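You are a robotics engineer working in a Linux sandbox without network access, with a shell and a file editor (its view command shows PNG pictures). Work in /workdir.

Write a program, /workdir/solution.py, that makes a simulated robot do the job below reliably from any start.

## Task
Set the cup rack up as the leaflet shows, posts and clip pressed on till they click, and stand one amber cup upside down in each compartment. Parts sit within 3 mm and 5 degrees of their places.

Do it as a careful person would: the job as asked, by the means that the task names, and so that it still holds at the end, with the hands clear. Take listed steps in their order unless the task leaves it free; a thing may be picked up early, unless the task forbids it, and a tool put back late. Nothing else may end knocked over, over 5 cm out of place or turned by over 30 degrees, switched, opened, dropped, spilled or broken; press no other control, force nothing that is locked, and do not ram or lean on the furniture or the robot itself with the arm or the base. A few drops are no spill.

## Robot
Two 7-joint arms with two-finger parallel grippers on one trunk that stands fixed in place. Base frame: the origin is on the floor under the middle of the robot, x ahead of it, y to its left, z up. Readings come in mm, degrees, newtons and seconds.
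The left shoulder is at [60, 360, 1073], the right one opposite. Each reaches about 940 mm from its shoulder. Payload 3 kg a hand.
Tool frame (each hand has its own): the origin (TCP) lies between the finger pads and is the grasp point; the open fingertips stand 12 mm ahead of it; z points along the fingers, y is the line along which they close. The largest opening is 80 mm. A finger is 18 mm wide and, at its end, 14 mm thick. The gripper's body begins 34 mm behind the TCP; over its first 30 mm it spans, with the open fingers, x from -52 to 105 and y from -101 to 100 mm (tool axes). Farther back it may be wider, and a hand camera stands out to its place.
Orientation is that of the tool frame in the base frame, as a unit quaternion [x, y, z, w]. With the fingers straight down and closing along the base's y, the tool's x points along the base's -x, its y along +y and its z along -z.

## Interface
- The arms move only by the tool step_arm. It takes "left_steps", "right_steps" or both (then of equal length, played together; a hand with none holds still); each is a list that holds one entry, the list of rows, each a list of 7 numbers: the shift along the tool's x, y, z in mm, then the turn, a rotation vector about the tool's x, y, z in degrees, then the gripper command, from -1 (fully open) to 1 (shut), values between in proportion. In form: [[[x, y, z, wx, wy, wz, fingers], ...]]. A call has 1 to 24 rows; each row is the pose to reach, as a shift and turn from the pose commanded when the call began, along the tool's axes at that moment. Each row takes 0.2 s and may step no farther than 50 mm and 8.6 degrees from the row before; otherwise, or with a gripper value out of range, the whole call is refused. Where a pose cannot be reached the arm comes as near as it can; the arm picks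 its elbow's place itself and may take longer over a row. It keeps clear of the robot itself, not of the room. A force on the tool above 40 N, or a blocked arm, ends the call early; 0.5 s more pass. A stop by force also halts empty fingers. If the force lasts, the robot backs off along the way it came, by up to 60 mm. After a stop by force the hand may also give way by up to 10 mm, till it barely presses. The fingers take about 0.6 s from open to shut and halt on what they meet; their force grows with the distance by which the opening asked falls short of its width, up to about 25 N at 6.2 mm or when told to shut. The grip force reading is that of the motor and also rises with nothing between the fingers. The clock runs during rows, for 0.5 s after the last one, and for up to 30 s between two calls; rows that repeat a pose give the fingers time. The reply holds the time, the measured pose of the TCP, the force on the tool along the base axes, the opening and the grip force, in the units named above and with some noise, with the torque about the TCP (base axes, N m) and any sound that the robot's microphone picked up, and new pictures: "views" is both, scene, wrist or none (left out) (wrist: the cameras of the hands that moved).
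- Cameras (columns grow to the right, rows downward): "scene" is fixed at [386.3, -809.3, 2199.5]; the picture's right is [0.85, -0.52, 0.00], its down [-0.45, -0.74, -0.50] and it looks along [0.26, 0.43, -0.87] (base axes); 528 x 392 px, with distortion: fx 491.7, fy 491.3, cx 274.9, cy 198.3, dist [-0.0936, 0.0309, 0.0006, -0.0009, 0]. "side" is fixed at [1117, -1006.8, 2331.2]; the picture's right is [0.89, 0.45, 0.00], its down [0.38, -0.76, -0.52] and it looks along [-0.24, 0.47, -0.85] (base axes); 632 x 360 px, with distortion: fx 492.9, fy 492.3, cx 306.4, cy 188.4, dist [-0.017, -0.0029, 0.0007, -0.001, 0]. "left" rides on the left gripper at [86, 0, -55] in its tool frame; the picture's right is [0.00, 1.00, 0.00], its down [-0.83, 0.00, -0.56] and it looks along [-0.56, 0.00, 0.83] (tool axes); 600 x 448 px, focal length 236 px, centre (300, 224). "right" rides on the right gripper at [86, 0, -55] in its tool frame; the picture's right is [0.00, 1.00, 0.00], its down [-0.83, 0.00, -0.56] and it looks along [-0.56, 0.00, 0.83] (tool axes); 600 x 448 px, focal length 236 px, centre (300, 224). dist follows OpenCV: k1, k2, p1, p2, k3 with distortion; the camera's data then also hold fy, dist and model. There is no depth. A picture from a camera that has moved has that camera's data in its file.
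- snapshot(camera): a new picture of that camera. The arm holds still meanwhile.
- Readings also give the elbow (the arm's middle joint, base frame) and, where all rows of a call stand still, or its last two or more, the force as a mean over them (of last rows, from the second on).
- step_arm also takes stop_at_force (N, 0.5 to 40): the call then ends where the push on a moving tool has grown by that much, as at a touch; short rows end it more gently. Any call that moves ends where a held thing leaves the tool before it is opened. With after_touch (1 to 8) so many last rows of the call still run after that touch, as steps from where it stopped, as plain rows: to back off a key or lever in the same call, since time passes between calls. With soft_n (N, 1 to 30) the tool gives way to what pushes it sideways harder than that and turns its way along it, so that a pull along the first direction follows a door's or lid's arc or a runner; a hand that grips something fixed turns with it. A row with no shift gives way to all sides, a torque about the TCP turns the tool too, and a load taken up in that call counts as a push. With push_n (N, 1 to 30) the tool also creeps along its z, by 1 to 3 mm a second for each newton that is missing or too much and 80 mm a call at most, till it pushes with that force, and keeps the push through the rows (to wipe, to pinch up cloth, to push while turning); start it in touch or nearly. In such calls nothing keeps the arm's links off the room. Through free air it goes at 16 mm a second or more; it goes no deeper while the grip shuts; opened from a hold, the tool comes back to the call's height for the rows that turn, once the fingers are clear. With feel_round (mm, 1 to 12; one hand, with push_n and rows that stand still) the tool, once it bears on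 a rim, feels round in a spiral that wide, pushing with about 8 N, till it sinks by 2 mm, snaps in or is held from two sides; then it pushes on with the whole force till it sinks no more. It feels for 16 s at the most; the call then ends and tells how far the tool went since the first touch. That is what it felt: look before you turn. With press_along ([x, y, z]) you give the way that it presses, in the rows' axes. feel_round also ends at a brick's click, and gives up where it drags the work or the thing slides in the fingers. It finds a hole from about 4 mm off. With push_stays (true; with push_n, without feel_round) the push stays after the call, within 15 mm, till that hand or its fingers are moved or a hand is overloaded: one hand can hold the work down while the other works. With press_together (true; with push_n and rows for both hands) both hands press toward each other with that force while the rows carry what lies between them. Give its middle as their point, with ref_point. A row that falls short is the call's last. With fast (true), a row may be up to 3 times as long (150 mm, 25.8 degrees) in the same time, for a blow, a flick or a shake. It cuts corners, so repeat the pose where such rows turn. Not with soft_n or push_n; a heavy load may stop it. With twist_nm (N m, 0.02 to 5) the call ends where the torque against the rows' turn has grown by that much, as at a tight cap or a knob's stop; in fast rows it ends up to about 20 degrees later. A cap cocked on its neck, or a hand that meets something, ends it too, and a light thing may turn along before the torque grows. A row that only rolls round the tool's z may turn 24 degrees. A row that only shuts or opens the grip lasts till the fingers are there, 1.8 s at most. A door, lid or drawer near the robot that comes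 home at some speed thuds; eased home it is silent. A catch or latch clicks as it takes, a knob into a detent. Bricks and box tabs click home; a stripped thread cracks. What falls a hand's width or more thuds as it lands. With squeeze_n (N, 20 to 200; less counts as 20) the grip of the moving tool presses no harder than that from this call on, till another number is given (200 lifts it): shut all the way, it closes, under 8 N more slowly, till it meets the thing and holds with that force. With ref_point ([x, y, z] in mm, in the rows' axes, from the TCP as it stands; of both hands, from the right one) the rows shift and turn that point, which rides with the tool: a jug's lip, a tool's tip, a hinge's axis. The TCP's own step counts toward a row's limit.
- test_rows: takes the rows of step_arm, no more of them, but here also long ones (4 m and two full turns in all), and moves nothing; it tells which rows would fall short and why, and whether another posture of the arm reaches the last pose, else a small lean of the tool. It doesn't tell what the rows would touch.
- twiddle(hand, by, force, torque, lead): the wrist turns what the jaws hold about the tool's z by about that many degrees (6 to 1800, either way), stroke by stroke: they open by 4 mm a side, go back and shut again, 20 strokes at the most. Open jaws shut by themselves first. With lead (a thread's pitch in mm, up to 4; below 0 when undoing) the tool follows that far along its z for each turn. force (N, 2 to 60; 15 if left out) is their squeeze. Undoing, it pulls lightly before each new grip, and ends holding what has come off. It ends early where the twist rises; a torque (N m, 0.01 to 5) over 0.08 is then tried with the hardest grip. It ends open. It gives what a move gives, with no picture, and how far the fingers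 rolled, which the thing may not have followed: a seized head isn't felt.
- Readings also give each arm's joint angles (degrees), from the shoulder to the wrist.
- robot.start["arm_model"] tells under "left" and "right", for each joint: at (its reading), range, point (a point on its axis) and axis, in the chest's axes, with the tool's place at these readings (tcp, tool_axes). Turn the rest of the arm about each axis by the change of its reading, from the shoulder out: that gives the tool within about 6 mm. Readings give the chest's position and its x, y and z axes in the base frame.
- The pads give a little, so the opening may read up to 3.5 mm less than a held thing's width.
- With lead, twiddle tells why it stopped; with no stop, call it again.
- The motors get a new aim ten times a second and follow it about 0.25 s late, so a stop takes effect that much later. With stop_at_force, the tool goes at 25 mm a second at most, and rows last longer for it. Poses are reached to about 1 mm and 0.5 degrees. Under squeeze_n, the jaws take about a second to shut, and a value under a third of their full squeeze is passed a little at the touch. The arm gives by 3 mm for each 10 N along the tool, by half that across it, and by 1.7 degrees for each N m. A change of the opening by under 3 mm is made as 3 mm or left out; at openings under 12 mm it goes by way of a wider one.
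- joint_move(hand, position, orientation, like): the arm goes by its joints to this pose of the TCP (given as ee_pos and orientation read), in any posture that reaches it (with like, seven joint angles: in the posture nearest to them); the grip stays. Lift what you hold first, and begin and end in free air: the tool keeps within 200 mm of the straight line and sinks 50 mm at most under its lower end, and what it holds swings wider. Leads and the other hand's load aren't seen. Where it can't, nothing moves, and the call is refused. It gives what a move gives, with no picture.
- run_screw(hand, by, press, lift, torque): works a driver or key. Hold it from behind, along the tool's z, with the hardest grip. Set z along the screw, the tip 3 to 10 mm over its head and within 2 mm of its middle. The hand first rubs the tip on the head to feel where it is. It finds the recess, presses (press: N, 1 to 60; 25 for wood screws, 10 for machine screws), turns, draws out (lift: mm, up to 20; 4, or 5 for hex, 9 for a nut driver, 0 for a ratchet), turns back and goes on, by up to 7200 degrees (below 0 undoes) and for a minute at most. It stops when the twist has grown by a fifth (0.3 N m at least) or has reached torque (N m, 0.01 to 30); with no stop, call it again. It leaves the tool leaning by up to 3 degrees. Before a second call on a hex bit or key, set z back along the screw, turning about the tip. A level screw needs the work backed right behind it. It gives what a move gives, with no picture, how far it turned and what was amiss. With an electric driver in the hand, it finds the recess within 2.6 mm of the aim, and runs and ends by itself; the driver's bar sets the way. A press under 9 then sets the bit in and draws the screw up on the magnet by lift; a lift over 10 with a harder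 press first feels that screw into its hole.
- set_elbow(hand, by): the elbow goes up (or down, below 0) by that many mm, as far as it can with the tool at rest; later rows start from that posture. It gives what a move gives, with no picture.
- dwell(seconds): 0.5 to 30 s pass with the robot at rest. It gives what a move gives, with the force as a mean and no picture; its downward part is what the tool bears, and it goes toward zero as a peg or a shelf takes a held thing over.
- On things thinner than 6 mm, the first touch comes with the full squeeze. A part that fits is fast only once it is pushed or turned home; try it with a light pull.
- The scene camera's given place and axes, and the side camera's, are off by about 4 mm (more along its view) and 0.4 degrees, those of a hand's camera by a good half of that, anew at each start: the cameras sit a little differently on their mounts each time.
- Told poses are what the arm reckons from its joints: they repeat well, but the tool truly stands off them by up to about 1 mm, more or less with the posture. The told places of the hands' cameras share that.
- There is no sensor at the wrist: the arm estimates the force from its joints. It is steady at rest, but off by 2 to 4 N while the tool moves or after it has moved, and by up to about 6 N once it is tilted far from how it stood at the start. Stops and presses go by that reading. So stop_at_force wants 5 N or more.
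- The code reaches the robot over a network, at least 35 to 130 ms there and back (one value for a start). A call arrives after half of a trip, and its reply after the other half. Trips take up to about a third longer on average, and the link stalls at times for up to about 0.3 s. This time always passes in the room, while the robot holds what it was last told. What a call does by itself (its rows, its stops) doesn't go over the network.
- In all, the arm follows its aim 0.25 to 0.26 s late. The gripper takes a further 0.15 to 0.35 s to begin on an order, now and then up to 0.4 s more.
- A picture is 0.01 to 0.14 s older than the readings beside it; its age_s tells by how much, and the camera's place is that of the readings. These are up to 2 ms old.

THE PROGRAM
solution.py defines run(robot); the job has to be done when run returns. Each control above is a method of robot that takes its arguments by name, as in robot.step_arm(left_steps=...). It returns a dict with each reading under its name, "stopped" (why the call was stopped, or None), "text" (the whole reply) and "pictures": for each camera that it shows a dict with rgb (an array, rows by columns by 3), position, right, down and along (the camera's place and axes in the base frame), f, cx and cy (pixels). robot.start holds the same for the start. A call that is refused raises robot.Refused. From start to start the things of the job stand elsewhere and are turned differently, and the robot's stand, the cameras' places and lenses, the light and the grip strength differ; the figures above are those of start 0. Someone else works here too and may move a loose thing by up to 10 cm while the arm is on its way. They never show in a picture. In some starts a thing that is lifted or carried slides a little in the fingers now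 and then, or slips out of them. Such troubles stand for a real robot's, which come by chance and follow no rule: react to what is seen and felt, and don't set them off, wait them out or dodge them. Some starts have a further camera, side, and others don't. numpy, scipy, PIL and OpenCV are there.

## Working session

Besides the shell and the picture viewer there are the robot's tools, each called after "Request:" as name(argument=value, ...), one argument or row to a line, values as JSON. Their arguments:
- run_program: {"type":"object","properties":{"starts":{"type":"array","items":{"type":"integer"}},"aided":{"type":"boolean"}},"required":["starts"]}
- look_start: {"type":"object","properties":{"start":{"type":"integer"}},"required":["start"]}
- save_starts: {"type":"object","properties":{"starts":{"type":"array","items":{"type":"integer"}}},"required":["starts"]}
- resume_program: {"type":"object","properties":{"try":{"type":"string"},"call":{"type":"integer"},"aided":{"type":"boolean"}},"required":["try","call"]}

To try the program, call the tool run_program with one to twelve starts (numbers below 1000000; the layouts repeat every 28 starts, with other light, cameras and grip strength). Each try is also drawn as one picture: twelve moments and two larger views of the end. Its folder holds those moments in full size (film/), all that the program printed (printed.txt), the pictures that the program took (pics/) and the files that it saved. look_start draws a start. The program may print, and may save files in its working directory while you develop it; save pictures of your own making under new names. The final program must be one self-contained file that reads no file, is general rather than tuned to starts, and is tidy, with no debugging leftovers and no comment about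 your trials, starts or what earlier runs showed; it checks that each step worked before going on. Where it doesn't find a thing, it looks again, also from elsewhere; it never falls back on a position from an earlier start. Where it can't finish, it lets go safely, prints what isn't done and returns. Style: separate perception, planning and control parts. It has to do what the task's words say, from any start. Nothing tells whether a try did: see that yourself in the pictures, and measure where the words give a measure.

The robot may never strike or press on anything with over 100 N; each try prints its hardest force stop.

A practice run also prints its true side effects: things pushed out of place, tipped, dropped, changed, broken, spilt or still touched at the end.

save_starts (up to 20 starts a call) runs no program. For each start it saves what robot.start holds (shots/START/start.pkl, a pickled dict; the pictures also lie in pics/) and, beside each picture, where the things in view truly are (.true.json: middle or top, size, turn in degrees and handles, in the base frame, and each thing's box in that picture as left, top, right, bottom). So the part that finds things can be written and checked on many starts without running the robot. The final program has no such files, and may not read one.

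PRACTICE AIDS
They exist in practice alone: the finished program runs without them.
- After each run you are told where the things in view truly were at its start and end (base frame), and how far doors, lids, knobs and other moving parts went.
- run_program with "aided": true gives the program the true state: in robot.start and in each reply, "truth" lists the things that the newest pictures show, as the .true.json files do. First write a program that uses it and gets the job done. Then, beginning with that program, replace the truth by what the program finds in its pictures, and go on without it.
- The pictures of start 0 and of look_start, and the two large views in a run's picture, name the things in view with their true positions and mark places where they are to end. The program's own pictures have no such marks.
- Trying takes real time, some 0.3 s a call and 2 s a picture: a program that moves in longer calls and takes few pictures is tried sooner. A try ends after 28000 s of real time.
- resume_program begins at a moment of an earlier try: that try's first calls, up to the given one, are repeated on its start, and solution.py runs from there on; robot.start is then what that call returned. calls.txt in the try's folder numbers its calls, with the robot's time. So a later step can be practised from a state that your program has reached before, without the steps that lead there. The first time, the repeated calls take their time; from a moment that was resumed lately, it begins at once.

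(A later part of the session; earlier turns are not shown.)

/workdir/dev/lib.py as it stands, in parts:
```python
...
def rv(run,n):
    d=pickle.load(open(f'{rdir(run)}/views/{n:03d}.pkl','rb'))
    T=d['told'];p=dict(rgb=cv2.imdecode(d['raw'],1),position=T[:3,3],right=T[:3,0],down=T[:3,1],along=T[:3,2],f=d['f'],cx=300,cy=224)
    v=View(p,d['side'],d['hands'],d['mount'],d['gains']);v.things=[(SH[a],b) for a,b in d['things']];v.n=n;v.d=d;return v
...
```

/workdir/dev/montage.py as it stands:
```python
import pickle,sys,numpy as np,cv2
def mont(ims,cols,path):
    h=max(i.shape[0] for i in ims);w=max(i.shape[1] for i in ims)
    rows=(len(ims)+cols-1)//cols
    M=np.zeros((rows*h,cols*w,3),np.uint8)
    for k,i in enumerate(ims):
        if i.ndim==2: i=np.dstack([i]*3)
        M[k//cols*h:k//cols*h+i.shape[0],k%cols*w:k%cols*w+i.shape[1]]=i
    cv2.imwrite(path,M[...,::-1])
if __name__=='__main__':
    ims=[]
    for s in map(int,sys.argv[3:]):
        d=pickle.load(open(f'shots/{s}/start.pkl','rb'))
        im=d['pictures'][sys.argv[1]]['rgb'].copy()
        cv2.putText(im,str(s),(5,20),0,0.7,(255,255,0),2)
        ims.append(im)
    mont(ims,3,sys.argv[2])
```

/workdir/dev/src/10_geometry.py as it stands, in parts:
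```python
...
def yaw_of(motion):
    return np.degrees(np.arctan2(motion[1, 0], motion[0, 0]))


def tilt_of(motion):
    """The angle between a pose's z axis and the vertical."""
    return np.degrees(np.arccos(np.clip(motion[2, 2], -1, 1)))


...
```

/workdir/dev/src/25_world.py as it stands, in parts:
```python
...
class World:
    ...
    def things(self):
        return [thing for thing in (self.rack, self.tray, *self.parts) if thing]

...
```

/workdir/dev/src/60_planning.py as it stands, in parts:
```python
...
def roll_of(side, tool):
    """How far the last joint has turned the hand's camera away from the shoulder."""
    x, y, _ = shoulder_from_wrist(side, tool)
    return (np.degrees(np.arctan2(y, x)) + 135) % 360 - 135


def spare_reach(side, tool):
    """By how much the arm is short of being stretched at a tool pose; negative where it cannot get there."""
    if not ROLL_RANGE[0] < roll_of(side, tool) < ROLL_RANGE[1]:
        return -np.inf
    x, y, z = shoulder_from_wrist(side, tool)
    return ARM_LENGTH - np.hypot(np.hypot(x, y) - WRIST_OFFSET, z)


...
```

```bash
cd /workdir/dev; cat lib.py t4.py; ls ../runs ../runs/*/ | head -60; df -h /workdir | tail -1
```

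```text
import glob,sys,pickle,json,time
for f in sorted(glob.glob('/workdir/dev/src/[1-8]*.py')): exec(compile(open(f).read(),f,'exec'))
from montage import mont
def shot(s,side):
    d=pickle.load(open(f'/workdir/shots/{s}/start.pkl','rb'))
    hands={h:(pose(d[h+'_ee_pos'],Rotation.from_quat(d[h+'_orientation']).as_matrix()),d[h+'_finger_gap']) for h in('left','right')}
    return View(d['pictures'][side],side,hands)
def truth(s): return json.load(open(f'/workdir/shots/{s}/pics/000_scene.true.json'))['things']
def draw(view,items,sc=2,crop=None,others=(),label=None):
    im=cv2.resize(view.raw,None,fx=sc,fy=sc,interpolation=cv2.INTER_CUBIC)
    cols=[(0,255,255),(255,0,255),(255,255,0),(0,255,0)]
    for k,(sh,pl) in enumerate(items):
        eye=apply(inverse(pl),view.eye);o=sh.outline(eye);o=o[~hidden_by(sh.solids,eye,o[:,:3],-0.25-0.012*sh.width)]
        P=apply(pl,o[:,:3])
        if sh.name!='pads': P=P[view.sees(P,others)]
        for u in (view.project(P)+.5)*sc-.5: cv2.circle(im,(int(u[0]*16),int(u[1]*16)),12,cols[k%4],-1,cv2.LINE_AA,4)
    if crop is not None:
        c=view.project(np.array(crop[0],float))*sc;w,h=crop[1:]
        im=cv2.getRectSubPix(im,(w,h),(float(round(c[0])),float(round(c[1]))))
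    im=im[::-1,::-1].copy()
    if label: cv2.putText(im,str(label),(3,14),0,0.5,(255,255,0),1)
    return im
np.set_printoptions(precision=2,suppress=True,linewidth=170)
def oldview(path,gap=80):
    p=json.load(open(path[:-4]+'.json'));p['rgb']=cv2.imread(path)[...,::-1].copy();side=path.split('_')[-1][:-4]
    v0=shot(0,side);rel=inverse(v0.tool)@v0.told
    cam=pose(p['position'],Rotation.from_matrix(np.array([p[k] for k in('right','down','along')]).T).as_matrix())
    return View(p,side,{side:(cam@inverse(rel),gap)})
def resid(sg,x,reach=3):
    rise,pk,sl=sg.profiles(x,reach)
    bend = np.minimum(rise[:, :-2] - 2 * rise[:, 1:-1] + rise[:, 2:], -1e-6)
    fr = np.clip(0.5 * (rise[:, :-2] - rise[:, 2:]) / bend, -0.5, 0.5)
    found = (np.arange(1, rise.shape[1] - 1) + fr) * .5 - reach
    w=pk[:,1:-1]*np.exp(-.5*(found/1.5)**2);b=w.argmax(1);r=np.arange(len(b))
    return found[r,b],w[r,b]
SH={s.name:s for s in (RACK,TRAY,POST,CLIP,CUP,*DIVIDERS)}
def rdir(run): return glob.glob(f'/workdir/runs/{run:03d}_*')[0] if isinstance(run,int) else f'/workdir/runs/{run[0]:03d}_start{run[1]}'
def rv(run,n):
    d=pickle.load(open(f'{rdir(run)}/views/{n:03d}.pkl','rb'))
    T=d['told'];p=dict(rgb=cv2.imdecode(d['raw'],1),position=T[:3,3],right=T[:3,0],down=T[:3,1],along=T[:3,2],f=d['f'],cx=300,cy=224)
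    v=View(p,d['side'],d['hands'],d['mount'],d['gains']);v.things=[(SH[a],b) for a,b in d['things']];v.n=n;v.d=d;return v
def orth(v,O,A,B,ar,br,s,grid=10,label=None):
    a=np.arange(ar[0],ar[1],1/s);b=np.arange(br[1],br[0],-1/s)
    X=np.array(O)+a[None,:,None]*np.array(A)+b[:,None,None]*np.array(B)
    uv=v.project(X).astype(np.float32)
    im=cv2.remap(v.raw,uv[...,0],uv[...,1],cv2.INTER_CUBIC);ov=im.copy()
    if grid:
        for g in range(int(np.ceil(ar[0]/grid))*grid,int(ar[1]),grid):
            x=int(round((g-ar[0])*s));cv2.line(ov,(x,0),(x,9999),(0,255,255),1);cv2.putText(im,str(g),(x+1,10),0,0.35,(255,0,255),1)
        for g in range(int(np.ceil(br[0]/grid))*grid,int(br[1]),grid):
            y=int(round((br[1]-g)*s));cv2.line(ov,(0,y),(9999,y),(0,255,255),1);cv2.putText(im,str(g),(1,y-1),0,0.35,(255,0,255),1)
        im=cv2.addWeighted(im,0.8,ov,0.2,0)
    if label is not None: cv2.putText(im,str(label),(3,im.shape[0]-4),0,0.45,(255,255,0),1)
    return im
def facing(v,O,ar,br,s,grid=10):
    d=unit((np.array(O)-v.eye)*[1,1,0]);return orth(v,O,np.cross(d,UP),UP,ar,br,s,grid,getattr(v,'n',''))
def anchored(v,ref,members=None):
    """move the view's camera so that the rack it sees lies at ref"""
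    r0=v.things[0][1];mem=members or alone(RACK)
    P,f=fit_pose([v],mem,r0,(4,4,3,.5,.5,2),(4,4,0,0,0,1.5),v.things[1:])
    M=ref@inverse(P);v.camera=M@v.camera;v.hands={k:(M@t,g) for k,(t,g) in v.hands.items()};v.tool=M@v.tool
    v.things=[(s,ref@inverse(r0)@p) for s,p in v.things];v.sup=f.support;return v
def parfit(views,make,x0,place,sig,its=8,skip=None,tols=(2.5,2,1.5,1.2,1,.8,.7,.6)):
    """make(x)->Shape ; place(x,view)->pose"""
    x=np.array(x0,float);sig=np.array(sig,float)
    for it,tol in zip(range(its),tols):
        J=[];R=[];W=[]
        for v in views:
            sh=make(x);pl=place(x,v);eye=apply(inverse(pl),v.eye);o=sh.outline(eye)
            ok=~hidden_by(sh.solids,eye,o[:,:3],-0.25-0.012*sh.width)
            ok&=v.sees(apply(pl,o[:,:3]),[(s,p) for s,p in v.things if np.linalg.norm(p[:3,3]-pl[:3,3])>12 or s.name!=sh.name])
            px=v.project(apply(pl,o[:,:3]));al=unit(v.project(apply(pl,o[:,:3]+.1*o[:,3:6]))-px);ac=al[:,::-1]*[-1,1]
            j=np.zeros((len(o),len(x)))
            for k in range(len(x)):
                x2=x.copy();x2[k]+=1e-3;p2=place(x2,v);o2=make(x2).outline(apply(inverse(p2),v.eye))
                if len(o2)==len(o): j[:,k]=((v.project(apply(p2,o2[:,:3]))-px)*ac).sum(1)/1e-3
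            offs=np.arange(-7,7.01,.25);sp=px[:,None]+offs[:,None]*ac[:,None]
            c=sum(sample(v.rgb,sp+t*al[:,None]) for t in(-1,0,1))/3
            rise=np.linalg.norm(c[:,4:]-c[:,:-4],axis=2);of=offs[2:-2]
            st=rise**2/(rise**2+(5+.06*c[:,2:-2].mean(2))**2)*(rise>=maximum_filter1d(rise,11,axis=1))
            w=st*np.exp(-.5*(of/tol)**2);b=w.argmax(1);r=np.arange(len(b))
            J.append(j[ok]);R.append(of[b][ok]);W.append(w[r,b][ok])
        J=np.vstack(J);R=np.concatenate(R);W=np.concatenate(W)
        N=(J.T*W)@J+np.diag(sig**-2.);x=x+np.linalg.solve(N,(J.T*W)@R-(x-x0)/sig**2)
    return x,W.mean(),len(W),np.sqrt(np.diag(np.linalg.inv(N)))
def fixline(a,b,n):
    a,b=np.array(a,float),np.array(b,float);s=(np.arange(n)[:,None]+.5)/n
    return np.c_[a+s*(b-a),np.tile([*unit(b-a),0,0,0],(n,1))]
def show(run,ns,cols=2,sc=1,overlay=True,path='/tmp/a.png'):
    ims=[]
    for n in ns:
        v=rv(*n) if isinstance(n,tuple) else rv(run,n);ims.append(draw(v,v.things if overlay else [],sc,label=n))
    mont(ims,cols,path)
from lib import *
import re,lib
NM={'cup rack':RACK,'long divider':LONG_DIVIDER,'short divider':SHORT_DIVIDER,'amber cup':CUP,'stacking post':POST}
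cases=[(1,173,SHORT_DIVIDER),(1,205,SHORT_DIVIDER),(1,304,POST),(1,440,CUP),(2,179,SHORT_DIVIDER),(2,509,CUP),(2,587,POST),(3,173,SHORT_DIVIDER),(3,226,SHORT_DIVIDER),(3,304,POST),(3,402,CUP),(2,418,CUP)]
ims=[]
for s,n,sh in cases:
    ns=[int(m) for m in re.findall(r'#(\d+) look . attempt/overviews',open(f'../runs/009_start{s}/log.txt').read())]
    vs=[rv((9,s),k) for k in ns[ns.index(n):][:2]];T={}
    for v in vs:
        for t in v.d['truth']: T[(t['name'],tuple(np.round(np.array(t['centre'])/10)))]=t
    T=list(T.values())
    oth=[(NM[t['name']],upright(*t['centre'][:2],t['foot_top_z'][0],t['yaw']+90)) for t in T if t['tilt']<5 and t['name'] in NM]+[x for x in vs[0].things if x[0] in(TRAY,CLIP,POST) or x[0] is CUP and x[1][1,3]<-300]
    t=time.time();G=stray_guesses(vs,sh,740.5,oth,np.random.default_rng(0));t1=time.time()-t
    R=[fit_free(vs,sh,g,oth) for g in G];t2=time.time()-t-t1
    tr=[t for t in T if NM.get(t['name']) is sh and t['tilt']>=5]
    def err(P):
        c=apply(P,(0,0,sh.height/2));b=min(tr,key=lambda t:np.linalg.norm(t['centre']-c));return f"{np.linalg.norm(b['centre']-c):.0f}/{tilt_of(P)-b['tilt']:.0f}"
    print(s,n,sh.name,f'{t1:.1f} {t2:.1f}',' | '.join(f'{err(g)}>{err(P)} {f.support:.2f} {f.edges}' for g,(P,f) in zip(G,R)))
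    P,f=max(R,key=lambda r:r[1].support*np.sqrt(r[1].edges))
    ims.append(draw(vs[0],[(sh,P)],2.2 if sh is not POST else 4,(apply(P,(0,0,sh.height/2)),300,260),oth,(s,n)))
mont(ims,4,'/tmp/a.png')
../runs:
003_start0
004_start0
005_start0
006_start0
007_start1
007_start2
007_start3
009_start1
009_start2
009_start3

../runs/003_start0/:
calls.txt
film
film.png
pics
printed.txt
solution.py

../runs/004_start0/:
calls.txt
film
film.png
pics
printed.txt
solution.py

../runs/005_start0/:
calls.txt
film
film.png
pics
printed.txt
solution.py

../runs/006_start0/:
calls.txt
film
film.png
log.txt
pics
printed.txt
solution.py
views

../runs/007_start1/:
calls.txt
film
film.png
log.txt
pics
printed.txt
solution.py
views

../runs/007_start2/:
calls.txt
film
film.png
/dev/vda        252G  2.5G   79G   4% /
```

View /workdir/start0/pics/000_side.png

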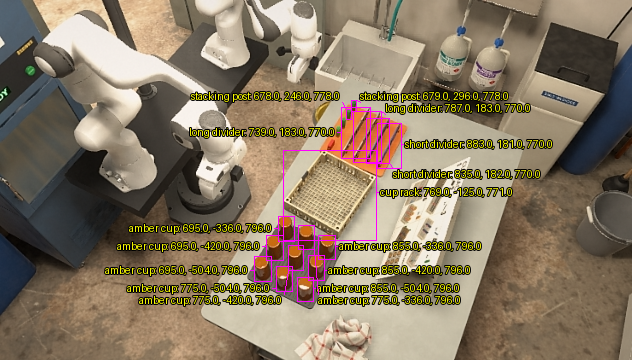

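```bash
cd /workdir/runs; grep -n -B14 -A3 "fell short" 009_start3/log.txt | cut -c1-190 | head -50; grep -n "^ *73[0-2]\b" 009_start3/calls.txt | cut -c1-400; echo; sed -n '/== far right post/,/== far left post/p' 009_start1/log.txt | cut -c1-170 | head -48
```

```text
1443-    NO cup [677.6  59.  747.7] 0.0 d [ 0.2  0.3 -1.  -0.   0.  -0. ] s 0.04 239 c 0.9 1.0
1444-    NO cup [742.7  44.7 741.6] 0.0 d [ 0.8  1.5 -3.1 -0.   0.   0. ] s 0.04 244 c 0.69 1.0
1445-    NO cup [631.1  85.5 749.2] 0.0 d [-0.1  0.4 -0.3 -0.   0.   0. ] s 0.04 263 c 1.0 1.0
1446-    NO cup [723.6 172.4 749.9] 0.0 d [ 0.   0.4 -0.2 -0.  -0.   0. ] s 0.04 247 c 0.64 1.0
1447-== near middle cup
1448-   plan left cost 0.55 lean 0.04 roll 2.3 6.65 spare 115.14 85.45 cpu 0.02
1449-#726 t1166 w1766 take/go R [ 468.6 -429.   988.7] g 79.9 F [-1.  -0.4  1.9]  
1450-#727 t1170 w1768 take/go L [642.1 -10.5 875.5] g 62.2 F [0.  1.  0.4]  
1451-#728 look L attempt/take
1452-    ok cup [643.   -9.7 745.2] -0.0 d [-0.7 -0.5  0.6 -0.  -0.1 -0. ] s 0.3 132 c 0.9 0.97
1453-#729 t1173 w1771 take/feel L [643.   -8.7 826.4] g 62.2 F [ 0.1 -0.9 -0.3]  
1454-#730 t1175 w1775 grip/open L [642.8  -8.3 827.3] g 45.9 F [ 0.5 -1.6 -0.4]  
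1455-#731 t1177 w1779 attempt/rise L [643.   -7.9 851.6] g 45.9 F [-1.6  0.  -2.2]  
1456-#732 t1179 w1782 attempt/go L [634.1 -40.7 898.8] g 45.1 F [0.2 0.2 0.1]  
1457:TROUBLE the left arm fell short
1458-#733 look L attempt
1459-#734 t1181 w1788 attempt/feel L [634.2 -41.2 884.3] g 45.1 F [ 2.  -0.2  0. ]  6 (left hand): the force on the tool changed by as much as was asked
1460-#735 t1183 w1793 attempt/open L [634.2 -41.1 884.3] g 59.9 F [ 1.7 -0.4 -0.5]  
730:730 1175.3 s step_arm
731:731 1177.1 s step_arm
732:732 1179.1 s step_arm

== far right post
   plan right cost 2.55 lean 8.06 roll 14.55 6.97 spare 31.89 83.13 cpu 0.03
#188 t346 w469 take/go L [469.7 430.6 991.3] g 79.6 F [ 1.  -1.4 -1. ]  
#189 t350 w472 take/go R [614.1 211.7 848.4] g 32.7 F [-1.4  0.2  1.1]  
#190 look R attempt/take
    ok tray [720.3 223.5 739.8] -15.2 d [ 0.7  1.4 -0.6  0.   0.2  0.3] s 0.42 502 c 1.0 0.62
    ok post [615.4 213.2 748.1] -15.2 d [-0.   0.2 -0.1 -0.  -0.   0. ] s 0.31 88 c 0.82 1.0
#191 t354 w476 take/feel R [615.3 212.5 798.3] g 32.7 F [-1.   1.5  1.9]  
#192 t355 w479 grip/open R [615.1 212.6 798.5] g 17.1 F [-1.4  0.2  1.6]  
#193 t357 w482 attempt/rise R [615.6 212.7 823.8] g 17.1 F [-1.7  0.6 -0.4]  
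#194 t360 w487 attempt/go R [703.   -2.9 865.2] g 17.1 F [-2.4 -0.2 -0.3]  
#195 t364 w493 attempt/go R [ 800.8 -248.6  862.5] g 17.1 F [-1.   1.2  0.6]  
#196 t368 w500 attempt/go L [781.2 -29.9 971. ] g 79.6 F [ 0.3  1.5 -0.3]  
#197 look R insert/both_views
#198 look L insert/both_views
    NO rack [ 703.9 -125.9  739.8] 0.9 d [ 6.4 -2.2 -0.6  0.  -0.   0.7] s 0.08 1090 c 0.59 0.72
TROUBLE the rack is not where it was
#199 look L attempt
#200 look R attempt
#201 t371 w508 attempt/feel R [ 801.4 -248.9  815.1] g 17.1 F [-2.7  0.6  2.2]  13 (right hand): the force on the tool changed by as much as was asked
#202 t373 w512 attempt/open R [ 801.3 -248.8  815.4] g 31.9 F [-2.   0.5  1.9]  
#203 t374 w514 attempt/rise R [ 800.9 -249.   899. ] g 32.1 F [-1.4  1.3 -0.8]  
#204 t376 w516 overviews/go R [ 746.3 -227.6  992.6] g 79.5 F [-1.  -0.3 -0.9]  
#205 look R attempt/overviews
#206 t379 w518 overviews/go R [ 755.9 -285.8  992.8] g 79.5 F [-2.   1.  -0.4]  
#207 look R attempt/overviews
== far right post
   plan right cost 8.45 lean 23.88 roll -3.44 -64.02 spare 31.54 90.49 cpu 0.1
#208 t386 w527 take/go L [469.2 430.4 990.1] g 79.6 F [ 0.5 -0.7 -0.6]  
#209 t390 w531 take/go R [627.5 259.9 847.2] g 32.5 F [-1.2 -0.9  2.1]  
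#210 look R attempt/take
    ok tray [721.  223.7 740.1] -15.3 d [ 0.7  0.4 -0.3 -0.1  0.1 -0.1] s 0.53 352 c 1.0 0.58
    ok post [629.4 261.5 748.1] -15.3 d [ 0.1  0.1 -0.1  0.  -0.  -0. ] s 0.45 88 c 0.84 1.0
#211 t394 w535 take/feel R [628.4 260.2 797.8] g 32.5 F [-0.6  0.1  1.4]  
#212 t396 w537 grip/open R [628.3 260.2 797.9] g 17.7 F [-0.9  0.6  1.8]  
#213 t397 w540 attempt/rise R [628.5 260.8 822.6] g 17.7 F [-2.   0.7 -0.8]  
#214 t401 w545 attempt/go R [711.6  17.  869.3] g 17.7 F [-0.8  0.9  0.8]  
#215 t405 w550 attempt/go R [ 811.6 -281.4  861.7] g 17.7 F [-2.   1.1 -0.3]  
#216 t408 w555 attempt/go L [742.  -74.8 972.7] g 79.6 F [ 0.5  0.3 -1. ]  
#217 look R insert/both_views
#218 look L insert/both_views
    ok rack [ 718.2 -149.3  741. ] -4.2 d [ 0.8 -0.2  0.6 -0.1  0.  -0.2] s 0.45 1037 c 0.89 0.67
    ok rack [ 716.7 -150.2  739.5] -4.0 d [-0.8 -1.2 -0.9 -0.1 -0.   0. ] s 0.49 236 c 0.99 0.27
    ok post [ 811.4 -281.5  812.1] -109.9 d [-0.6 -0.8 -0.   0.1  1.8 -0. ] s 0.47 109 c 1.0 1.0
#219 t412 w561 insert/feel R [ 812.1 -280.2  842.1] g 17.7 F [-0.1  0.4  1.6]  10 (right hand): the force on the tool changed by as much as was asked
#220 t413 w565 attempt/insert R [ 811.9 -279.8  860.9] g 17.7 F [-1.8  0.  -0.2]  
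#221 look R insert/both_views
#222 look L insert/both_views
```

```bash
cd /workdir/runs; grep -h -B5 "lost its load" 00[679]*/log.txt | cut -c1-200; grep -h -c HEARD 00[679]*/log.txt; grep -h HEARD 00[679]*/log.txt | cut -c1-160
```

```text
#377 t626 w866 take/feel R [ 774.5 -504.1  831.2] g 61.9 F [-1.7  0.5  1.6]  
#378 t628 w869 grip/open R [ 775.2 -503.5  830.9] g 45.9 F [-1.2 -0.3  0.1]  
#379 t630 w872 attempt/rise R [ 775.2 -503.5  855.8] g 45.9 F [-0.5  0.2 -1.9]  
#380 t633 w877 attempt/go L [469.2 430.7 990.5] g 80.0 F [-0.6  0.   0.8]  
#381 t635 w879 attempt/go R [ 774.7 -500.7  937.7] g 0.0 F [-0.7  0.1  0.1]  6 (right hand): the held thing left the tool
TROUBLE the right hand lost its load
--
#49 t87 w96 take/feel L [682.1 196.1 789.5] g 19.2 F [-0.6 -0.6  1.1]  
#50 t89 w99 grip/open L [682.6 195.4 789.4] g 3.2 F [-0.7  0.1  0.6]  
#51 t90 w102 attempt/rise L [682.8 195.6 814.6] g 3.2 F [ 1.  0. -1.]  
#52 t93 w105 attempt/go R [ 470.4 -430.4  989.9] g 80.0 F [-1.7  0.6 -0.4]  
#53 t94 w106 attempt/go L [682.5 195.6 847. ] g 0.0 F [ 1.  -1.   0.6]  3 (left hand): the held thing left the tool
TROUBLE the left hand lost its load
0
0
0
0
2
0
1
#297 t527 w732 attempt/go L [832.3 -31.9 899.6] g 17.2 F [-1.5  1.5  3. ] HEARD snap 13 (left hand): the force on the tool passed its limit at 46 N (the reading
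#300 t530 w738 attempt/open L [832.3 -32.  899.2] g 32.2 F [0.1 0.1 0.3] HEARD thud, thud 
#272 t474 w669 insert/feel R [830.4 -43.8 846.7] g 18.1 F [-2.6 -1.3 -3.4] HEARD snap 9 (right hand): the force on the tool changed by as much as was asked
```

```bash
cd /workdir/dev; cat > /tmp/q.py <<'E'
from lib import *
for n in (728,733):
    v=rv((9,3),n);T=v.hands['left'][0];print(n,T[:3,3],'roll',roll_of('left',T),'tilt',tilt_of(T),'spare',spare_reach('left',T),'right',v.hands['right'][0][:3,3],'rack',v.things[0][1][:3,3],yaw_of(v.things[0][1]))
E
PYTHONPATH=. python3 /tmp/q.py; sed -n '1395,1425p' ../runs/009_start3/log.txt | grep -v "NO cup" | cut -c1-150; sed -n '1460,1480p' ../runs/009_start3/log.txt | grep -v "NO cup" | cut -c1-150
```

```text
== near middle cup
   plan right cost 0.59 lean 0.04 roll -11.24 -12.82 spare 54.17 185.8 cpu 0.03
#716 t1152 w1751 take/go L [470.9 430.1 990.8] g 79.9 F [-0.4 -0.2 -0.1]  
#717 t1155 w1753 take/go R [734.5 -28.9 876. ] g 62.2 F [-2.2 -1.4  0.5]  
#718 look R attempt/take
TROUBLE the cup is not where it was
#719 look L attempt
#720 look R attempt
#721 t1157 w1756 attempt/rise R [734.5 -27.6 900.2] g 62.2 F [-1.3 -1.3  0. ]  
#722 t1159 w1757 overviews/go R [676.4 -25.4 991.8] g 79.9 F [-0.6 -0.6 -0.4]  
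#723 look R attempt/overviews
#724 t1161 w1760 overviews/go R [701.6 -77.5 991.7] g 79.9 F [-0.6 -1.3  1. ]  
#725 look R attempt/overviews
    ok cup [643.7  -9.2 744.7] -0.0 d [ 0.  -0.  -0.1 -0.  -0.  -0. ] s 0.29 305 c 0.77 1.0
    ok cup [792.7 -27.7 743.1] -0.0 d [ 0.3  0.1 -0.4 -0.   0.  -0. ] s 0.18 255 c 0.93 0.88
#735 t1183 w1793 attempt/open L [634.2 -41.1 884.3] g 59.9 F [ 1.7 -0.4 -0.5]  
#736 t1184 w1795 attempt/rise L [633.9 -41.1 899.7] g 59.9 F [ 0.6  0.1 -1.7]  
#737 look R attempt
#738 t1186 w1797 overviews/go L [609.1  13.1 992. ] g 79.9 F [-1.3 -1.5  0.3]  
#739 look L attempt/overviews
#740 t1188 w1800 overviews/go L [575.7 -35.8 992.4] g 79.9 F [1.5 0.7 0.1]  
#741 look L attempt/overviewsTraceback (most recent call last):
  File "/tmp/q.py", line 1, in <module>
    from lib import *
  File "/workdir/dev/lib.py", line 2, in <module>
    for f in sorted(glob.glob('/workdir/dev/src/[1-8]*.py')): exec(compile(open(f).read(),f,'exec'))
                                                              ~~~~^^^^^^^^^^^^^^^^^^^^^^^^^^^^^^^^^^
  File "/workdir/dev/src/10_geometry.py", line 9, in <module>
    import cv2
ModuleNotFoundError: No module named 'cv2'
```

```bash
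cd /workdir/dev; echo $PYTHONPATH; cp /tmp/q.py q.py; python3 q.py
```

```text
728 [642.1 -10.5 875.5] roll 2.3790658265191666 tilt 179.885451770193 spare 116.79254240593616 right [ 468.1 -429.2  988.5] rack [ 689.28 -115.28  740.2 ] -17.374592029374544
733 [634.1 -40.7 898.8] roll 3.856274506338508 tilt 179.74366245869663 spare 106.67098117393243 right [ 468.2 -429.   988.5] rack [ 689.28 -115.28  740.2 ] -17.374592029374544
```

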